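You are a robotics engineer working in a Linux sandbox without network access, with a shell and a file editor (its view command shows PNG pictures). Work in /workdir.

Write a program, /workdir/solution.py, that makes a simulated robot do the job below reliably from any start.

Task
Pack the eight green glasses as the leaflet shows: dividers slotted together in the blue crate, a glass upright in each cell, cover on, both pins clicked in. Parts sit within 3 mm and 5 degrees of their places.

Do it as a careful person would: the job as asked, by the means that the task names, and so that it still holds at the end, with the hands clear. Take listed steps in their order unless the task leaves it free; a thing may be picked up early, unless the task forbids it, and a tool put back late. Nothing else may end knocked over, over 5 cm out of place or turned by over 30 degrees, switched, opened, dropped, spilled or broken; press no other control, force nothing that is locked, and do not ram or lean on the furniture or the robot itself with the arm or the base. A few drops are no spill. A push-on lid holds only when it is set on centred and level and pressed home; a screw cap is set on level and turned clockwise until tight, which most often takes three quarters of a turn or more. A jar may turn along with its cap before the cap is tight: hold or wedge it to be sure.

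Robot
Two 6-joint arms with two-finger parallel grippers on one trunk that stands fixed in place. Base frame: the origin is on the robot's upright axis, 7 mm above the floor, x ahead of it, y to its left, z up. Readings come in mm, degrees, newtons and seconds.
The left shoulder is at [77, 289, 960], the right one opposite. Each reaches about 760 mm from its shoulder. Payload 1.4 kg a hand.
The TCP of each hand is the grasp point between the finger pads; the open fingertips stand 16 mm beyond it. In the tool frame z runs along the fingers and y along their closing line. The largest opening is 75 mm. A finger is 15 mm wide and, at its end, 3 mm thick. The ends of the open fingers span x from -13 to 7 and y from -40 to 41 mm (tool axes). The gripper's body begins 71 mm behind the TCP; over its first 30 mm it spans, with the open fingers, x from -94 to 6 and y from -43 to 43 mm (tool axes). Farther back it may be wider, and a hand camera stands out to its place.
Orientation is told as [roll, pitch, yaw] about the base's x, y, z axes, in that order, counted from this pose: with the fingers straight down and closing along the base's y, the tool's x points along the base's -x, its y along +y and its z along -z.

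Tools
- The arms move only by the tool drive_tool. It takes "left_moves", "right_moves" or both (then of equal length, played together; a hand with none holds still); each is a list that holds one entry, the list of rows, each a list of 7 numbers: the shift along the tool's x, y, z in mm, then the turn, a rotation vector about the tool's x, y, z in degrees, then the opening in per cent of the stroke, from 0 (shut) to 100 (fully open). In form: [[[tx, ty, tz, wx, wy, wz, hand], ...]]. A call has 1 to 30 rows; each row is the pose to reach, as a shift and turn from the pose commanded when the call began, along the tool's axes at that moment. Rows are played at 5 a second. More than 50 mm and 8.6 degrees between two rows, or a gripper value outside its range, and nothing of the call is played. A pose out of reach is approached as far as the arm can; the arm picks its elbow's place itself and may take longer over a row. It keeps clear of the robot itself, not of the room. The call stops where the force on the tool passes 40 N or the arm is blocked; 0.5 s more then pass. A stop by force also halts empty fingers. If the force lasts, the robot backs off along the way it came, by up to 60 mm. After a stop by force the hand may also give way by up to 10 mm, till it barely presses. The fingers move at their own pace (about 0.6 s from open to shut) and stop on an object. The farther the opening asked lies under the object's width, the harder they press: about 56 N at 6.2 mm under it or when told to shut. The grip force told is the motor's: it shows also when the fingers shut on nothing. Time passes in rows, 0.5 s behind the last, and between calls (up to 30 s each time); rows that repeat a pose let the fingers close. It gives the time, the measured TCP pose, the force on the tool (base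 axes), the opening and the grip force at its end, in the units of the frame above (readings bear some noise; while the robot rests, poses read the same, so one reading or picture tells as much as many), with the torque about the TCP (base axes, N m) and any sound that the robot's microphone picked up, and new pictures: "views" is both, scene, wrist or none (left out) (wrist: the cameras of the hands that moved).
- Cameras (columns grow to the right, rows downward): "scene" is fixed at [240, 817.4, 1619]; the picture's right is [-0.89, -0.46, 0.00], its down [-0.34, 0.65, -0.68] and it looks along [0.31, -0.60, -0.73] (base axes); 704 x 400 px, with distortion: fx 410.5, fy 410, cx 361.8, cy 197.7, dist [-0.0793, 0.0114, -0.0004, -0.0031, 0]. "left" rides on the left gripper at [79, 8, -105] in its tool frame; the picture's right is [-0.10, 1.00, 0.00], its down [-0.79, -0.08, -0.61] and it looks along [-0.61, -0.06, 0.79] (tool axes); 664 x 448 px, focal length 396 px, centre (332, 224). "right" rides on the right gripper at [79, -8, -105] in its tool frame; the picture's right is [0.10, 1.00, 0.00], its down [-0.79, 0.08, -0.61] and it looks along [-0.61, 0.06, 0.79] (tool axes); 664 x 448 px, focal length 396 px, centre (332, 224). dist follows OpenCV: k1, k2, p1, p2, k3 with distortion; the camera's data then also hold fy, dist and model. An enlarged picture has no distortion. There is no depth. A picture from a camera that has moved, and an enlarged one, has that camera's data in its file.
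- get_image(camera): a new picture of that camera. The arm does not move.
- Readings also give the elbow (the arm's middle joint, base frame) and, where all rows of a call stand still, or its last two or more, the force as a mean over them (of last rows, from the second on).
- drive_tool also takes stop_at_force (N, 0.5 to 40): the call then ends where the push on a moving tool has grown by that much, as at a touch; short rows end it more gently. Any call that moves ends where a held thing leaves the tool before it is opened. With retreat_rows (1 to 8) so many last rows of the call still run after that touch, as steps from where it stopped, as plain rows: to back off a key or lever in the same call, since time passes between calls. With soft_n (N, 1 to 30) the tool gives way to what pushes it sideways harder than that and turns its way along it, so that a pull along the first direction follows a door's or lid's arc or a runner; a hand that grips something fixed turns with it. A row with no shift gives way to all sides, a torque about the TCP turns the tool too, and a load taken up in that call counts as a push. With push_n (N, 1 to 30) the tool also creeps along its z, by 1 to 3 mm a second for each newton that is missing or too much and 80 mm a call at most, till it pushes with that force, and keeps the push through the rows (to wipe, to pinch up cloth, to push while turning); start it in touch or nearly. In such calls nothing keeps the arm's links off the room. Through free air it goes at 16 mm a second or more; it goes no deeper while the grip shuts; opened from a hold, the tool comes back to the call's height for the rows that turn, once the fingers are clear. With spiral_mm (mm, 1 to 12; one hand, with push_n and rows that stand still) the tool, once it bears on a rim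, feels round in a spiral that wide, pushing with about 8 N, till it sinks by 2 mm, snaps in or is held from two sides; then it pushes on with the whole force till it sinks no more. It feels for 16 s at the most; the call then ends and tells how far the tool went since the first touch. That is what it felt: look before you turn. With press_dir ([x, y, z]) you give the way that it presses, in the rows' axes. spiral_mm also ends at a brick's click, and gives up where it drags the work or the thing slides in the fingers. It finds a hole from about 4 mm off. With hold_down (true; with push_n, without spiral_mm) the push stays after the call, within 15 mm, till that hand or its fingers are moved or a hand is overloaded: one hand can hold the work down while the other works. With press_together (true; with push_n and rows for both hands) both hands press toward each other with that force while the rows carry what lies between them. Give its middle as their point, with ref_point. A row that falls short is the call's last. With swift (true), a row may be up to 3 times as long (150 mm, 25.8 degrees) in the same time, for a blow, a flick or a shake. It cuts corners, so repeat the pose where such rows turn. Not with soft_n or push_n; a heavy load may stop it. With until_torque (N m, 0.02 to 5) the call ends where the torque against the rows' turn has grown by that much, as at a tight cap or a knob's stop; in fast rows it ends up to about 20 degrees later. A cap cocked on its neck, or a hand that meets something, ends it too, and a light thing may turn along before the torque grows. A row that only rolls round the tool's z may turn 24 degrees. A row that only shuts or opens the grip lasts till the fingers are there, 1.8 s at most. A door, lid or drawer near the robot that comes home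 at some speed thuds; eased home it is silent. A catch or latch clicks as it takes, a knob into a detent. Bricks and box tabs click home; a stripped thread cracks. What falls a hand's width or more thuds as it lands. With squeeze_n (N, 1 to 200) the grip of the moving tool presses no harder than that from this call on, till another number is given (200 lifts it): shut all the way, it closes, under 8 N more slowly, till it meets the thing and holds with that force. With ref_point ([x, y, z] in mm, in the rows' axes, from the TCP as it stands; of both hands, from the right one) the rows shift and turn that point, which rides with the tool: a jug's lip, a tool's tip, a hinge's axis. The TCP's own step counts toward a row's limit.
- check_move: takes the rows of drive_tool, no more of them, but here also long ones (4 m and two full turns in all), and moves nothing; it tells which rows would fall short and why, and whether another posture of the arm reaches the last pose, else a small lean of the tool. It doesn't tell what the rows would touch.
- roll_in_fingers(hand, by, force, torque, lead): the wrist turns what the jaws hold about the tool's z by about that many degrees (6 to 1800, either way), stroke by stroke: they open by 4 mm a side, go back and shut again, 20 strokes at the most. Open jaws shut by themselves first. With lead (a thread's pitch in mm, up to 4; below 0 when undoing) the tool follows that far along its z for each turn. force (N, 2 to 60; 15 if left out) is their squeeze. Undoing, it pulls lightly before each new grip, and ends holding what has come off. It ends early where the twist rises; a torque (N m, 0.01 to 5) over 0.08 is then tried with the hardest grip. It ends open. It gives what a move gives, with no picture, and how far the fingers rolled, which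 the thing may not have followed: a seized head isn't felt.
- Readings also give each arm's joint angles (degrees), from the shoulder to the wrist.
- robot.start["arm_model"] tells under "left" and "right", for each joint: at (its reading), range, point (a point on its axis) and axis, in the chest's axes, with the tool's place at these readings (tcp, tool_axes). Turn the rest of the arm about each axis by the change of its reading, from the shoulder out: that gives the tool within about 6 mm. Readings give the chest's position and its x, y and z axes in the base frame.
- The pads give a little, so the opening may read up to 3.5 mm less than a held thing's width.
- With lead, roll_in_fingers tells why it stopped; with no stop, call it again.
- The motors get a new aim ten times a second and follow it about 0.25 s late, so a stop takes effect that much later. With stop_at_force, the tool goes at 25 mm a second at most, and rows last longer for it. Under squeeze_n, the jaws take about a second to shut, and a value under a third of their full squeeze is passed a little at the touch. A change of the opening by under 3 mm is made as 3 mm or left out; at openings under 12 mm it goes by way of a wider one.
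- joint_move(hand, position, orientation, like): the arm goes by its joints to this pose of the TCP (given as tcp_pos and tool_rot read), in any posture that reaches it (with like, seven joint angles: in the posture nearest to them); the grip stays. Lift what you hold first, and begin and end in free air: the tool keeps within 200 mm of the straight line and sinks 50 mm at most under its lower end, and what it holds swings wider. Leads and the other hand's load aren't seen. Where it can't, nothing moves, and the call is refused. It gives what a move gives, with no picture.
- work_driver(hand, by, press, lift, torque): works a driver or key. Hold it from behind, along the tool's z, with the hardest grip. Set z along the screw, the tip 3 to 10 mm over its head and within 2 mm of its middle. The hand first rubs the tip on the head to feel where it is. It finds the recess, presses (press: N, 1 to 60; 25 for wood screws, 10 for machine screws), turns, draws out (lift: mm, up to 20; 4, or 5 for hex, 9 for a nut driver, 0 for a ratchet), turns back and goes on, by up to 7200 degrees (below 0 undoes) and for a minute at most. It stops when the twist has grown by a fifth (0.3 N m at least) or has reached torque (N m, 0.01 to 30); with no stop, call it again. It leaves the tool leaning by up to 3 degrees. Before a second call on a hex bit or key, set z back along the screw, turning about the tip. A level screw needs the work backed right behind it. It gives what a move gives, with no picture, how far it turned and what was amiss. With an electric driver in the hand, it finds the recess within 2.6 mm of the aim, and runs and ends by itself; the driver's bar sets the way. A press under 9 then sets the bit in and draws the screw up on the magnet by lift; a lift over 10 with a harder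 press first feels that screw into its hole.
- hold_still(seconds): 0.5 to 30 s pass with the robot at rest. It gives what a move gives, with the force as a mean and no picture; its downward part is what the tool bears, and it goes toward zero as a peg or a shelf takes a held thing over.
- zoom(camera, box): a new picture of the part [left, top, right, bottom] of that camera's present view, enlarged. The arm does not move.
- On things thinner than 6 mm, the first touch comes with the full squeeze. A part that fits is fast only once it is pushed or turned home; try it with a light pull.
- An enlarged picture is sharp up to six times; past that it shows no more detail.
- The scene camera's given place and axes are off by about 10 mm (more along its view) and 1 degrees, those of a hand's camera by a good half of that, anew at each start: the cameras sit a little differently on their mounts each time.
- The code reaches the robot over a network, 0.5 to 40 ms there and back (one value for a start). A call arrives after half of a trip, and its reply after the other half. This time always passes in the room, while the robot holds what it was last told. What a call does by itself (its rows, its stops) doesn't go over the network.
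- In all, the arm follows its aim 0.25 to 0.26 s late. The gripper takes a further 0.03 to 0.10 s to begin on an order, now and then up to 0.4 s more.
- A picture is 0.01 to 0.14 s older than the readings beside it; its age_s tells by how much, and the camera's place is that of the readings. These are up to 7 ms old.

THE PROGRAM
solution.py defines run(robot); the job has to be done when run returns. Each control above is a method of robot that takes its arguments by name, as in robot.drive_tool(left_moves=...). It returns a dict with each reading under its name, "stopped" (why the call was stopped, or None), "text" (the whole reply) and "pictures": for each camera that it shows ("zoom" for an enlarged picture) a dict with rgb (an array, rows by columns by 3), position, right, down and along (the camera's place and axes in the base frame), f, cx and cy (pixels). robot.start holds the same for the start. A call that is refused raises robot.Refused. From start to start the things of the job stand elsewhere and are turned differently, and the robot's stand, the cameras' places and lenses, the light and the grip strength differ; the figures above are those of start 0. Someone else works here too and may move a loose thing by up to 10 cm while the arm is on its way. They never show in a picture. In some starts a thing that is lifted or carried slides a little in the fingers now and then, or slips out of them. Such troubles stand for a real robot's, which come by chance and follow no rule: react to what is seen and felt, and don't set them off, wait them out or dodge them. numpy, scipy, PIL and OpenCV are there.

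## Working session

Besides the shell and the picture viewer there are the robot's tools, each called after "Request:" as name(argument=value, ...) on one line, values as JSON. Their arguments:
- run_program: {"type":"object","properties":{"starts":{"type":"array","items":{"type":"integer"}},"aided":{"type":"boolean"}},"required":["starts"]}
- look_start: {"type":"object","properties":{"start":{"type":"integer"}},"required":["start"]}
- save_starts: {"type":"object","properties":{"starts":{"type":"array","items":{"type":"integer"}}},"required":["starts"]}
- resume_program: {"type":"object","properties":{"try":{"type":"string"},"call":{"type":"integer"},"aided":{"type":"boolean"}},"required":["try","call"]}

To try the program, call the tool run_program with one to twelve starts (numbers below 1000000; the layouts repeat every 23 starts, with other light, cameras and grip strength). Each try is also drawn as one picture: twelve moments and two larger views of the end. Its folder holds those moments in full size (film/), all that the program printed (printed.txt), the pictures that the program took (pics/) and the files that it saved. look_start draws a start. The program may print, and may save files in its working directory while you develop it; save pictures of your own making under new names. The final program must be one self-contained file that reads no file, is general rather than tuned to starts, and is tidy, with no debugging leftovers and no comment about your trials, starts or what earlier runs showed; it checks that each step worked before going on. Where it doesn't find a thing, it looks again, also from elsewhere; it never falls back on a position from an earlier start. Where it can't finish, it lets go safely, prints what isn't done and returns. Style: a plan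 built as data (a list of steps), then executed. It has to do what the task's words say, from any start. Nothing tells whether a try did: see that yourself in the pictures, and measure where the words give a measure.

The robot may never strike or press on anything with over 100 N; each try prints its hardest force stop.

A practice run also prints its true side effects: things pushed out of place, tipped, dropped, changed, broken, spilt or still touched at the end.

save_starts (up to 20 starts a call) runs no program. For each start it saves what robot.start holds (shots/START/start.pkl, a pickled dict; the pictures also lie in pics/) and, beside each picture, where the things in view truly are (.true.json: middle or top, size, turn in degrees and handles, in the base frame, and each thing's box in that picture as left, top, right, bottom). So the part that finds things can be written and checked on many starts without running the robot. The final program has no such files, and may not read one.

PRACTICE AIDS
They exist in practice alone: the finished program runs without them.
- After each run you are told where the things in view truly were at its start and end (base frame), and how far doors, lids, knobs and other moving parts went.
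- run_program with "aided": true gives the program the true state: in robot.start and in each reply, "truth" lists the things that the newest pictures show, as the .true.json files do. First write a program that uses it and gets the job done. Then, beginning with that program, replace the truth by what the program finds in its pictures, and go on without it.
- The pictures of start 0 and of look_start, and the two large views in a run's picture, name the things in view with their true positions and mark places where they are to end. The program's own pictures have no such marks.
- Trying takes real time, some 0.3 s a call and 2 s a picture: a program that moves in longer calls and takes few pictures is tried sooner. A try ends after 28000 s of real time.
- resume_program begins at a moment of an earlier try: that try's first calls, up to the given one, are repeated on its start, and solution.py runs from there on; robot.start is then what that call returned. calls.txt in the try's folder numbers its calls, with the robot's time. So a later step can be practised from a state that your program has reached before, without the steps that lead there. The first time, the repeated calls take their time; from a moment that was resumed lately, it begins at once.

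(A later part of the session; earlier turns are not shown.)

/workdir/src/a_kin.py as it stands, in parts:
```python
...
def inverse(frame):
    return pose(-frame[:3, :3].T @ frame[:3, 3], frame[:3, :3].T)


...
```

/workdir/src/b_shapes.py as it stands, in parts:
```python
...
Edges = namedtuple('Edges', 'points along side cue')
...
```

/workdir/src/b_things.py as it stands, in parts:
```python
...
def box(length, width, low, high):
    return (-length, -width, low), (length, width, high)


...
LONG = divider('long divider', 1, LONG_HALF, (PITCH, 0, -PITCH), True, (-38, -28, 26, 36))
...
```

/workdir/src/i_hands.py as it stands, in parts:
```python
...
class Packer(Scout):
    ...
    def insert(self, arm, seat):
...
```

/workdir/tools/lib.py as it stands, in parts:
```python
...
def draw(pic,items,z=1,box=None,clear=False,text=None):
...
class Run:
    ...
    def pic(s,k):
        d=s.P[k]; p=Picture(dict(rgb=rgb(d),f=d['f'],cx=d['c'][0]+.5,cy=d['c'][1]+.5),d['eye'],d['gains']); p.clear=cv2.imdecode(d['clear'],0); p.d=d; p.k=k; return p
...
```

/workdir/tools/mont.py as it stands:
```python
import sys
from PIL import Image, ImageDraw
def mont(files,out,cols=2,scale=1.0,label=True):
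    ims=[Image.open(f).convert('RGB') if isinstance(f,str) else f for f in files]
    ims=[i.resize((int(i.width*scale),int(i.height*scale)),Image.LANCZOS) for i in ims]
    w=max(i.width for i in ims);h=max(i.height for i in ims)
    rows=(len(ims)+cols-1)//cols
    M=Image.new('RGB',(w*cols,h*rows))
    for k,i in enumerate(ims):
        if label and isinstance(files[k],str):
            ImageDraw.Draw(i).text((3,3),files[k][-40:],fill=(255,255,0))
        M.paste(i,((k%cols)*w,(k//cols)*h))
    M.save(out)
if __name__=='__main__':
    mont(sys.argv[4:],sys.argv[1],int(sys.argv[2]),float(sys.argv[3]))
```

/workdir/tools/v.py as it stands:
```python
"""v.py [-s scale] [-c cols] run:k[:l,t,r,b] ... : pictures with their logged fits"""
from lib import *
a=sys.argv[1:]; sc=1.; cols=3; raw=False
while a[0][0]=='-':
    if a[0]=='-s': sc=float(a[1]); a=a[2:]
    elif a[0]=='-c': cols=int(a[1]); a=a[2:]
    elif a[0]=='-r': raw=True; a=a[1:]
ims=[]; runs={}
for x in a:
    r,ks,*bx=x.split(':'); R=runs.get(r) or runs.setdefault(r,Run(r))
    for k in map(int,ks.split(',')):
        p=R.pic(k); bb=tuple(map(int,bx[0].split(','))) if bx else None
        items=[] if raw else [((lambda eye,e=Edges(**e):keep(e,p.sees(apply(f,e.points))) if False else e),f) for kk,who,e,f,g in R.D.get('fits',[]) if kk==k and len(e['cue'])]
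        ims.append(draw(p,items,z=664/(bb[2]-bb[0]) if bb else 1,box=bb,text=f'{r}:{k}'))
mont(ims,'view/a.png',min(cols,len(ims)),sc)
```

```bash
cd /workdir && for s in 3 4 14; do grep -A9 "TAKE left long" runs/016_start$s/out.txt | grep "^\[" | cut -c1-130; done; grep -A9 "TAKE left short" runs/016_start5/out.txt | tail -10| cut -c1-130; python tools/v.py -s 0.8 3:35,36,37 4:46,47,48 14:37,39,41
```

```text
[84 160s p35] TAKE left long divider [394.2 390.5 772.7] tilt 0 lean 5 cost 0.7 grip 37
[86 163s p36]   fit see_thing 0.89 139 [ 0.8  1.4  1.2  0.2  0.  -0.1]
[90 167s p37]   fit see_thing 0.79 100 [-0.6 -0.4 -0.3 -0.   0.   0.1]
[93 170s p38]   fit see_held 0.90 38 [ 0.7  0.   0.  -0.1  0.2  0.1]
[93 170s p38] take -> width 2.2 lag [ 0.1 -0.3 -0.7  0.5  0.1  0.2]
[95 175s p39]   fit see_held 0.93 39 [ 0.   0.  -0.2 -0.   0.3  0.1]
[95 175s p39]   fit see_crate 0.85 115 [-0.6 -0.6 -0.1 -0.1  0.1 -0. ]
[99 178s p40]   fit see_held 0.90 38 [ 0.8 -0.   0.1 -0.1 -0.   0. ]
[99 178s p40]   fit see_crate 0.90 118 [-0.2  0.2  0.2  0.   0.  -0. ]
[103 181s p40] entered 39.55785891578505
[105 189s p45] TAKE left long divider [301.3 546.7 767.1] tilt 1 lean 6 cost 0.7 grip 37
[107 193s p46]   fit see_thing 0.84 136 [ 1.  -0.1 -0.3  0.4  0.1 -0. ]
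[111 198s p47]   fit see_thing 0.81 120 [-1.1  1.7 -0.6  0.   0.   0.2]
[121 210s p48]   fit see_held 0.27 15 [-0.3  0.3 -0.  -0.9 -0.2  1.2]
[86 160s p37] TAKE left long divider [404.1 538.2 771.1] tilt 0 lean 5 cost 0.7 grip 37
[88 163s p38]   fit see_thing 0.76 141 [-0.1  0.6  0.4  0.2 -0.1  0.3]
[92 167s p39]   fit see_thing 0.82 104 [-0.1  0.2  0.6  0.2 -0.  -0.1]
[95 170s p40]   fit see_held 0.50 27 [ 1.1  0.1  0.5 -1.4  0.2  0.8]
[95 170s p40] take -> width 2.0 lag [ 0.1 -0.6 -0.5  0.3 -0.1 -0.1]
[97 174s p41]   fit see_held 0.49 27 [ 0.2 -0.   0.1 -0.   0.2  0. ]
[209 330s p69] TAKE left short divider [368.9 418.3 767.1] tilt 0 lean 5 cost 1.5 grip 5
[211 332s p70]   fit see_thing 0.88 112 [ 0.2  0.1 -0.8 -0.1 -0.  -0.1]
[215 336s p71]   fit see_thing 0.86 109 [-0.4  0.1 -0.1 -0.1 -0.  -0.1]
[219 340s p72]   fit see_held 1.00 32 [ 2.  -0.2  0.6 -0.5  0.7 -0.6]
[219 340s p72] take -> width 2.1 lag [ 0.3 -0.4 -0.   0.  -0.   0.4]
[221 345s p73]   fit see_held 1.00 33 [0.6 0.  0.1 0.2 2.  0.2]
[221 345s p73]   fit see_crate 0.97 360 [ 3.4  1.3  0.2  0.1 -0.  -0. ]
[225 348s p74]   fit see_held 1.00 33 [-0.2  0.  -0.1 -0.1  0.9 -0. ]
[225 348s p74]   fit see_crate 0.10 34 [ 0.2  0.4 -0.8 -0.   0.  -0.1]
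[233 356s p74] entered 42.55022735791011
```

View /workdir/view/a.png

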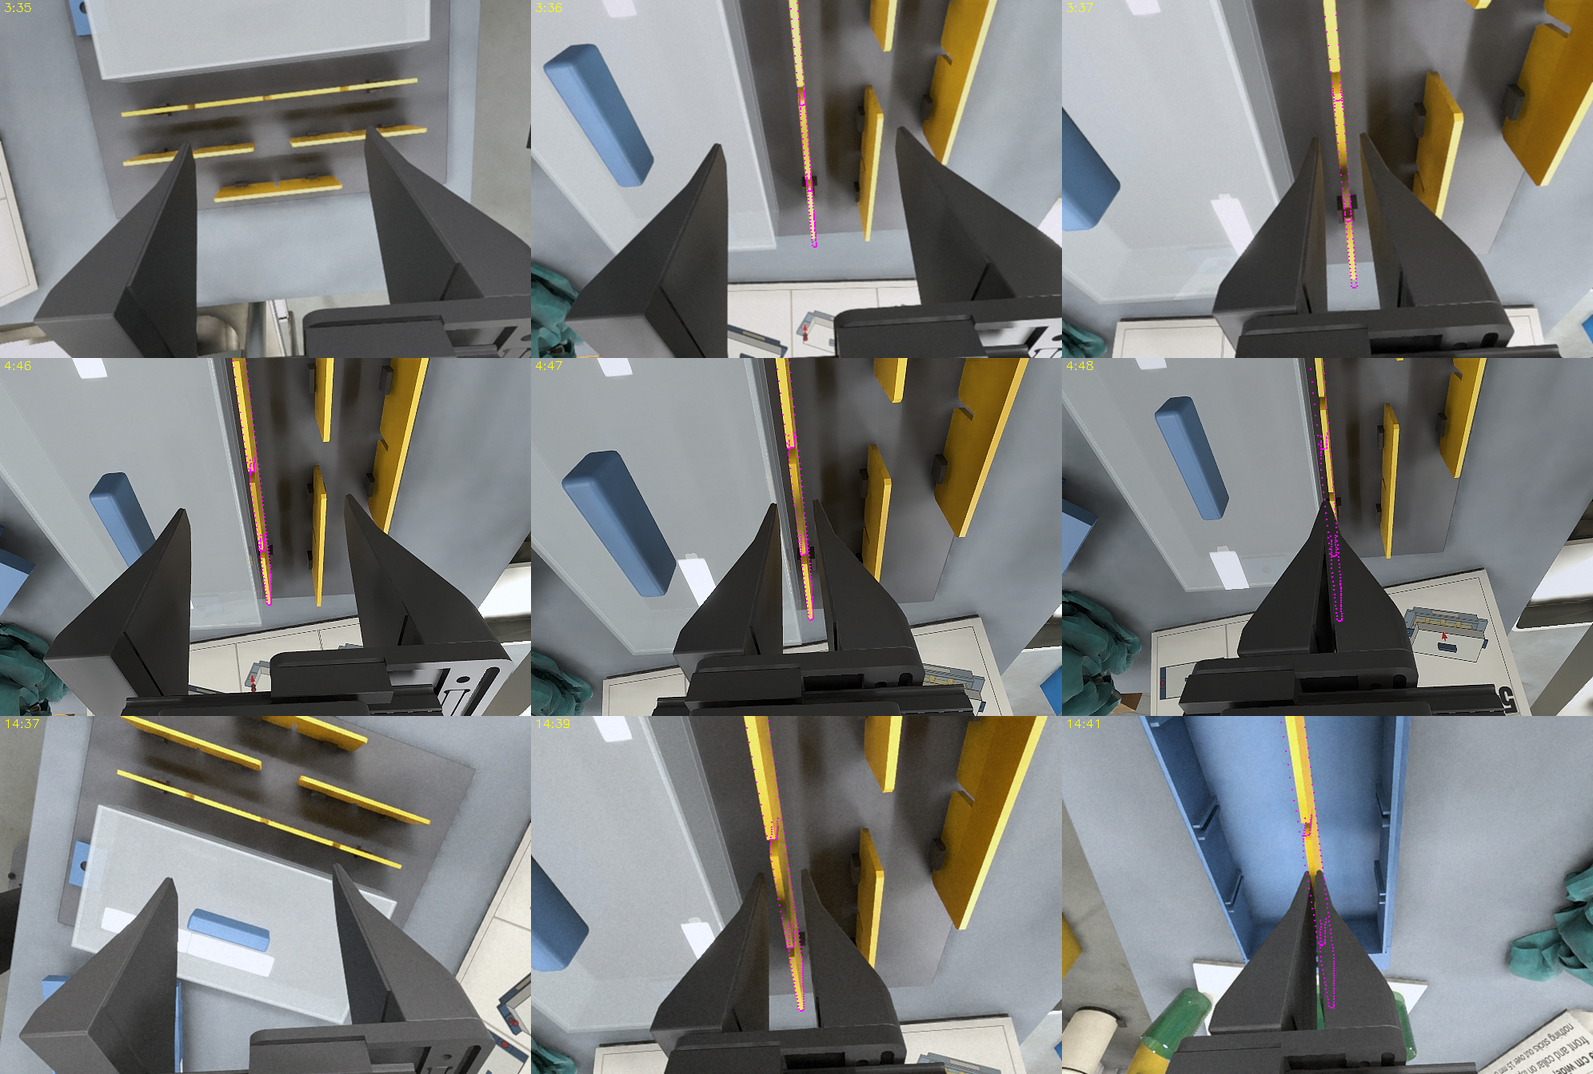

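```bash
cd /workdir && python - <<'E'
import sys; sys.path.insert(0,'/workdir/tools')
from lib import *
R=Run('14'); ims=[]
p=R.pic(40); ims.append(draw(p,[(LONG.shape,p.d['tool']@p.d['hold'])],z=2,box=(160,0,492,224)))
print(inverse(p.d['tool'])@p.eye)
def F(r,k,box=None):
    R=Run(r); p=R.pic(k)
    return draw(p,[((lambda eye,e=Edges(**e):e),f) for kk,who,e,f,g in R.D['fits'] if kk==k],z=664/(box[2]-box[0]) if box else 1,box=box,text=f'{r}:{k}')
ims+=[F('5',73),F('5',74),F('10',122),F('10',124),F('0',135,(160,60,492,284)),F('0',152),F('12',131),F('12',136,(160,60,492,284))]
mont(ims,'view/a.png',3,0.85)
E
grep -A22 "TAKE left cover" runs/016_start10/out.txt | grep "^\[" | cut -c1-130 | head -14;  grep -A40 "CARRY pin" runs/016_start12/out.txt | grep "^\[" | cut -c1-130; grep -A60 "CARRY pin" runs/016_start0/out.txt | grep "^\[" | cut -c1-230 | head -36
```

```text
[[  -0.1    -0.8    -0.6    82.62]
 [   0.99   -0.08   -0.05   13.62]
 [  -0.01   -0.6     0.8  -109.4 ]
 [   0.      0.      0.      1.  ]]
[441 607s p119] TAKE left cover [408.4 280.2 778.4] tilt 0 lean 15 cost 0.8 grip 25
[443 611s p120]   fit see_thing 0.73 120 [-1.7  0.6 -1.1  0.   0.   0. ]
[447 615s p121]   fit see_thing 0.56 77 [-0.2  1.  -0.2  0.1 -0.   0.1]
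[451 619s p122]   fit see_held 0.70 76 [0.1 0.1 0.6 0.1 0.1 0. ]
[451 619s p122] take -> width 13.8 lag [ 0.1 -0.8 -0.6 -0.   0.  -0.1]
[453 623s p123]   fit see_held 0.57 63 [ 0.3  0.1  0.2 -0.   0.  -0.1]
[453 623s p123]   fit see_crate 0.58 111 [-0.3 -0.6 -0.8 -0.2 -0.  -0. ]
[457 627s p124]   fit see_held 0.62 69 [ 0.1 -0.  -0.  -0.   0.   0. ]
[457 627s p124]   fit see_crate 0.42 73 [-0.5  0.4  0.7  0.   0.  -0. ]
[463 632s p124] entered 8.956748505447969
[465 633s p125]   fit see_held 0.65 72 [-0.2 -0.   0.   0.  -0.   0.1]
[465 633s p125]   fit see_crate 0.44 75 [-0.2 -0.1 -0.2 -0.   0.   0. ]
[472 639s p125] entered 9.310688865841499
[474 640s p126]   fit see_held 0.65 72 [ 1.1  0.3 -0.2  0.2  0.1 -0.1]
[502 696s p132] CARRY pin 2 call 502 cpu 31
[505 705s p133] TAKE right pin [ 348.8 -346.   765.5] tilt 0 lean 0 cost 1.3 grip 2
[507 708s p134]   fit see_thing 0.73 53 [-1.6  3.   3.3 -1.1 -2.7 -0. ]
[511 712s p135]   fit see_thing 0.67 61 [ 1.2 -0.   1.  -0.6 -1.9  0. ]
[516 717s p136]   fit see_held 0.46 17 [ 0.7  0.  -1.1  0.3  1.5 -0. ]
[517 717s p137] cpu 31
[490 691s p132] CARRY pin 2 call 490 cpu 35
[493 700s p133] TAKE right pin [ 492.8 -337.7  747.4] tilt 88 lean 2 cost 1.1 grip 11
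[495 704s p134]   fit see_thing 0.89 106 [ 1.9  1.1  2.1  0.2 -0.5 -0. ]
[499 707s p135]   fit see_thing 0.85 99 [ 0.3  0.8 -0.1 -0.1 -0.9  0. ]
[509 722s p135] CARRY pin 2 call 509 cpu 36
[511 725s p136] CARRY pin 2 call 511 cpu 36
[522 740s p141] TAKE right pin [ 475.9 -271.   743. ] tilt 83 lean 7 cost 0.9 grip 11
[524 745s p142]   fit see_thing 0.86 99 [ 5.   0.1  1.7 -0.1 -5.1  0. ]
[528 750s p143]   fit see_thing 0.62 71 [ 2.1  0.1 -0.8 -0.  -0.8  0. ]
[531 753s p144]   fit see_held 0.67 43 [ 0.9  0.4 -1.5 -0.2  0.9  2.8]
[531 753s p144] take -> width 19.7 lag [-0.  -0.4 -0.6  0.4 -0.   0. ]
[531 753s p144] SET_DOWN [ 388.  -343.   741.3]
[533 757s p145]   fit see_held 1.00 63 [-0.3 -0.   0.7  0.   0.3  0.2]
[538 764s p145] CARRY pin 2 call 538 cpu 37
[540 766s p146] TAKE right pin [ 387.6 -363.8  738.8] tilt 87 lean 32 cost 9.6 grip 8
[542 768s p147]   fit see_thing 0.88 104 [ 0.5 -0.1  0.6 -0.   0.1 -0. ]
[546 772s p148]   fit see_thing 0.81 95 [ 0.9 -0.5  0.1 -0.1 -0.3 -0. ]
[556 782s p149]   fit see_held 0.94 68 [ 0.3 -0.  -0.3 -0.2 -0.7  0.4]
[556 782s p149] take -> width 19.7 lag [-0.1 -0.5  0.1  0.3  0.1 -0.1]
[557 788s p149] TEXT drive_tool None right hand out of reach, approached as far as the arm can: row 27 (row 27: the arm would meet the robot's body; short by 6.0 mm and 0.0 degrees)
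[558 788s p150]   fit see_held 0.72 51 [ 0.6  0.1 -1.3  0.1  0.2 -0.2]
[558 788s p150]   fit see_crate 0.77 154 [ 0.9 -0.4  1.3 -0.4 -0.1 -0.1]
[563 794s p151]   fit see_held 0.80 55 [-0.1 -0.1  0.7 -0.2 -0.7  0.5]
[563 794s p151]   fit see_crate 0.55 80 [ 0.3  0.1  0.4  0.1 -0.1 -0.1]
[568 800s p151] entered 14.627756206216674
[570 802s p152]   fit see_held 0.71 50 [-0.1  0.1  0.2  0.  -0.4 -0.2]
[570 802s p152]   fit see_crate 0.46 51 [ 0.2  0.5 -0.1  0.2  0.  -0.1]
[575 807s p152] entered 15.178263256556761
[577 808s p153]   fit see_held 0.79 54 [ 0.1 -0.1 -0.  -0.1 -0.2  0.3]
[577 808s p153]   fit see_crate 0.37 41 [-0.2  0.   0.4  0.4 -0.  -0.3]
[585 817s p153] entered 14.99109647150361
[587 818s p154]   fit see_held 0.77 51 [-0.   0.  -0.1 -0.   0.4  0. ]
[587 818s p154]   fit see_crate 0.63 90 [-0.4  0.   0.2  0.1  0.  -0.1]
[595 827s p154] entered 14.097791448440425
[597 828s p155]   fit see_held 0.75 52 [-0.1  0.1  0.   0.   0.1 -0.1]
[597 828s p155]   fit see_crate 0.69 100 [-0.5 -0.2 -0.1  0.   0.1  0.1]
```

View /workdir/view/a.png

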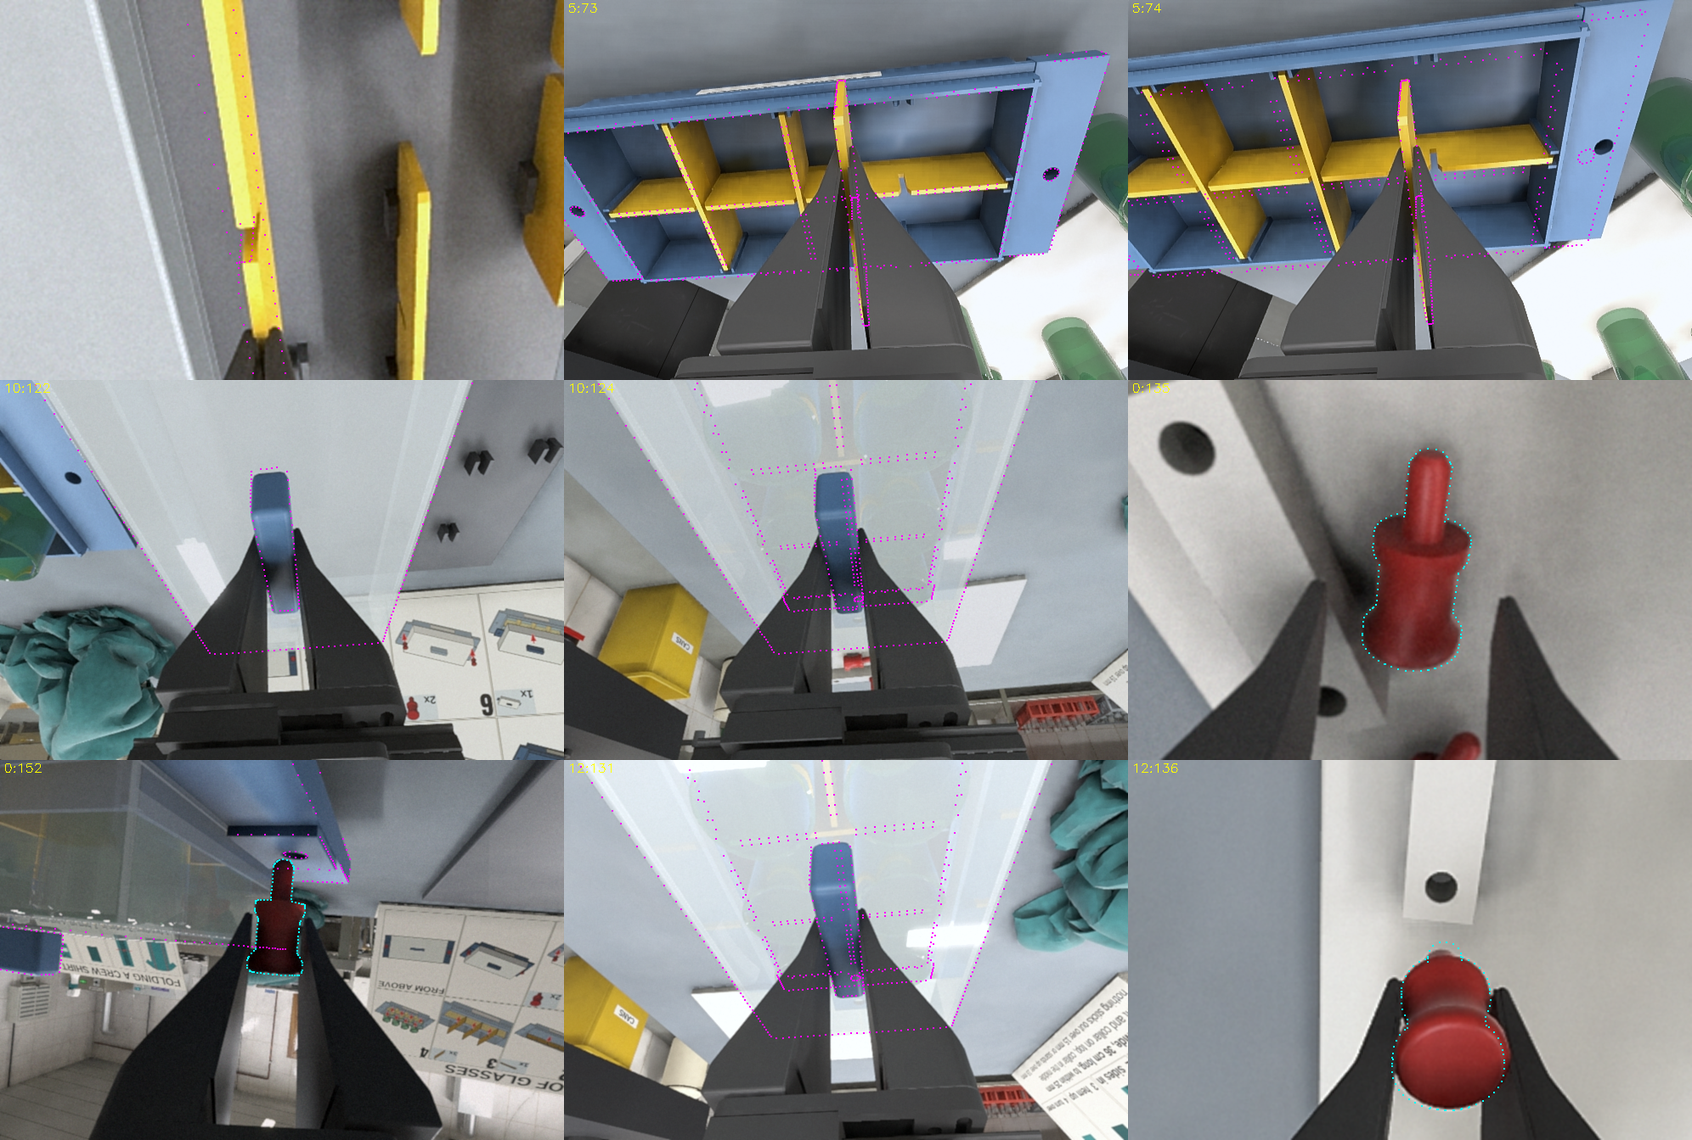

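```bash
cd /workdir && wc -l src/*.py exp/dev.py tools/*.py
```

```text
    13 src/_head.py
   131 src/a_kin.py
   258 src/b_shapes.py
    95 src/b_things.py
   170 src/c_vision.py
   213 src/d_arm.py
   166 src/e_find.py
   214 src/f_bench.py
   138 src/g_choose.py
   160 src/h_scene.py
   164 src/i_hands.py
    22 src/j_run.py
    83 exp/dev.py
    29 tools/arm_id0.py
    37 tools/arm_id1.py
    12 tools/col.py
    24 tools/crate_ba.py
   110 tools/crate_fit.py
     9 tools/crop.py
    21 tools/data.py
    39 tools/dims.py
    29 tools/dims2.py
     6 tools/ed.py
    15 tools/kfit.py
    74 tools/lib.py
    15 tools/mont.py
    35 tools/reach.py
    21 tools/reach2.py
    19 tools/s.py
    13 tools/t_bias.py
    30 tools/t_crate.py
     8 tools/t_crate2.py
    22 tools/t_find.py
    16 tools/t_fing.py
    34 tools/t_fing2.py
    11 tools/t_kin.py
     9 tools/t_map.py
    40 tools/t_plan.py
    16 tools/topmap.py
    15 tools/v.py
  2536 total
```

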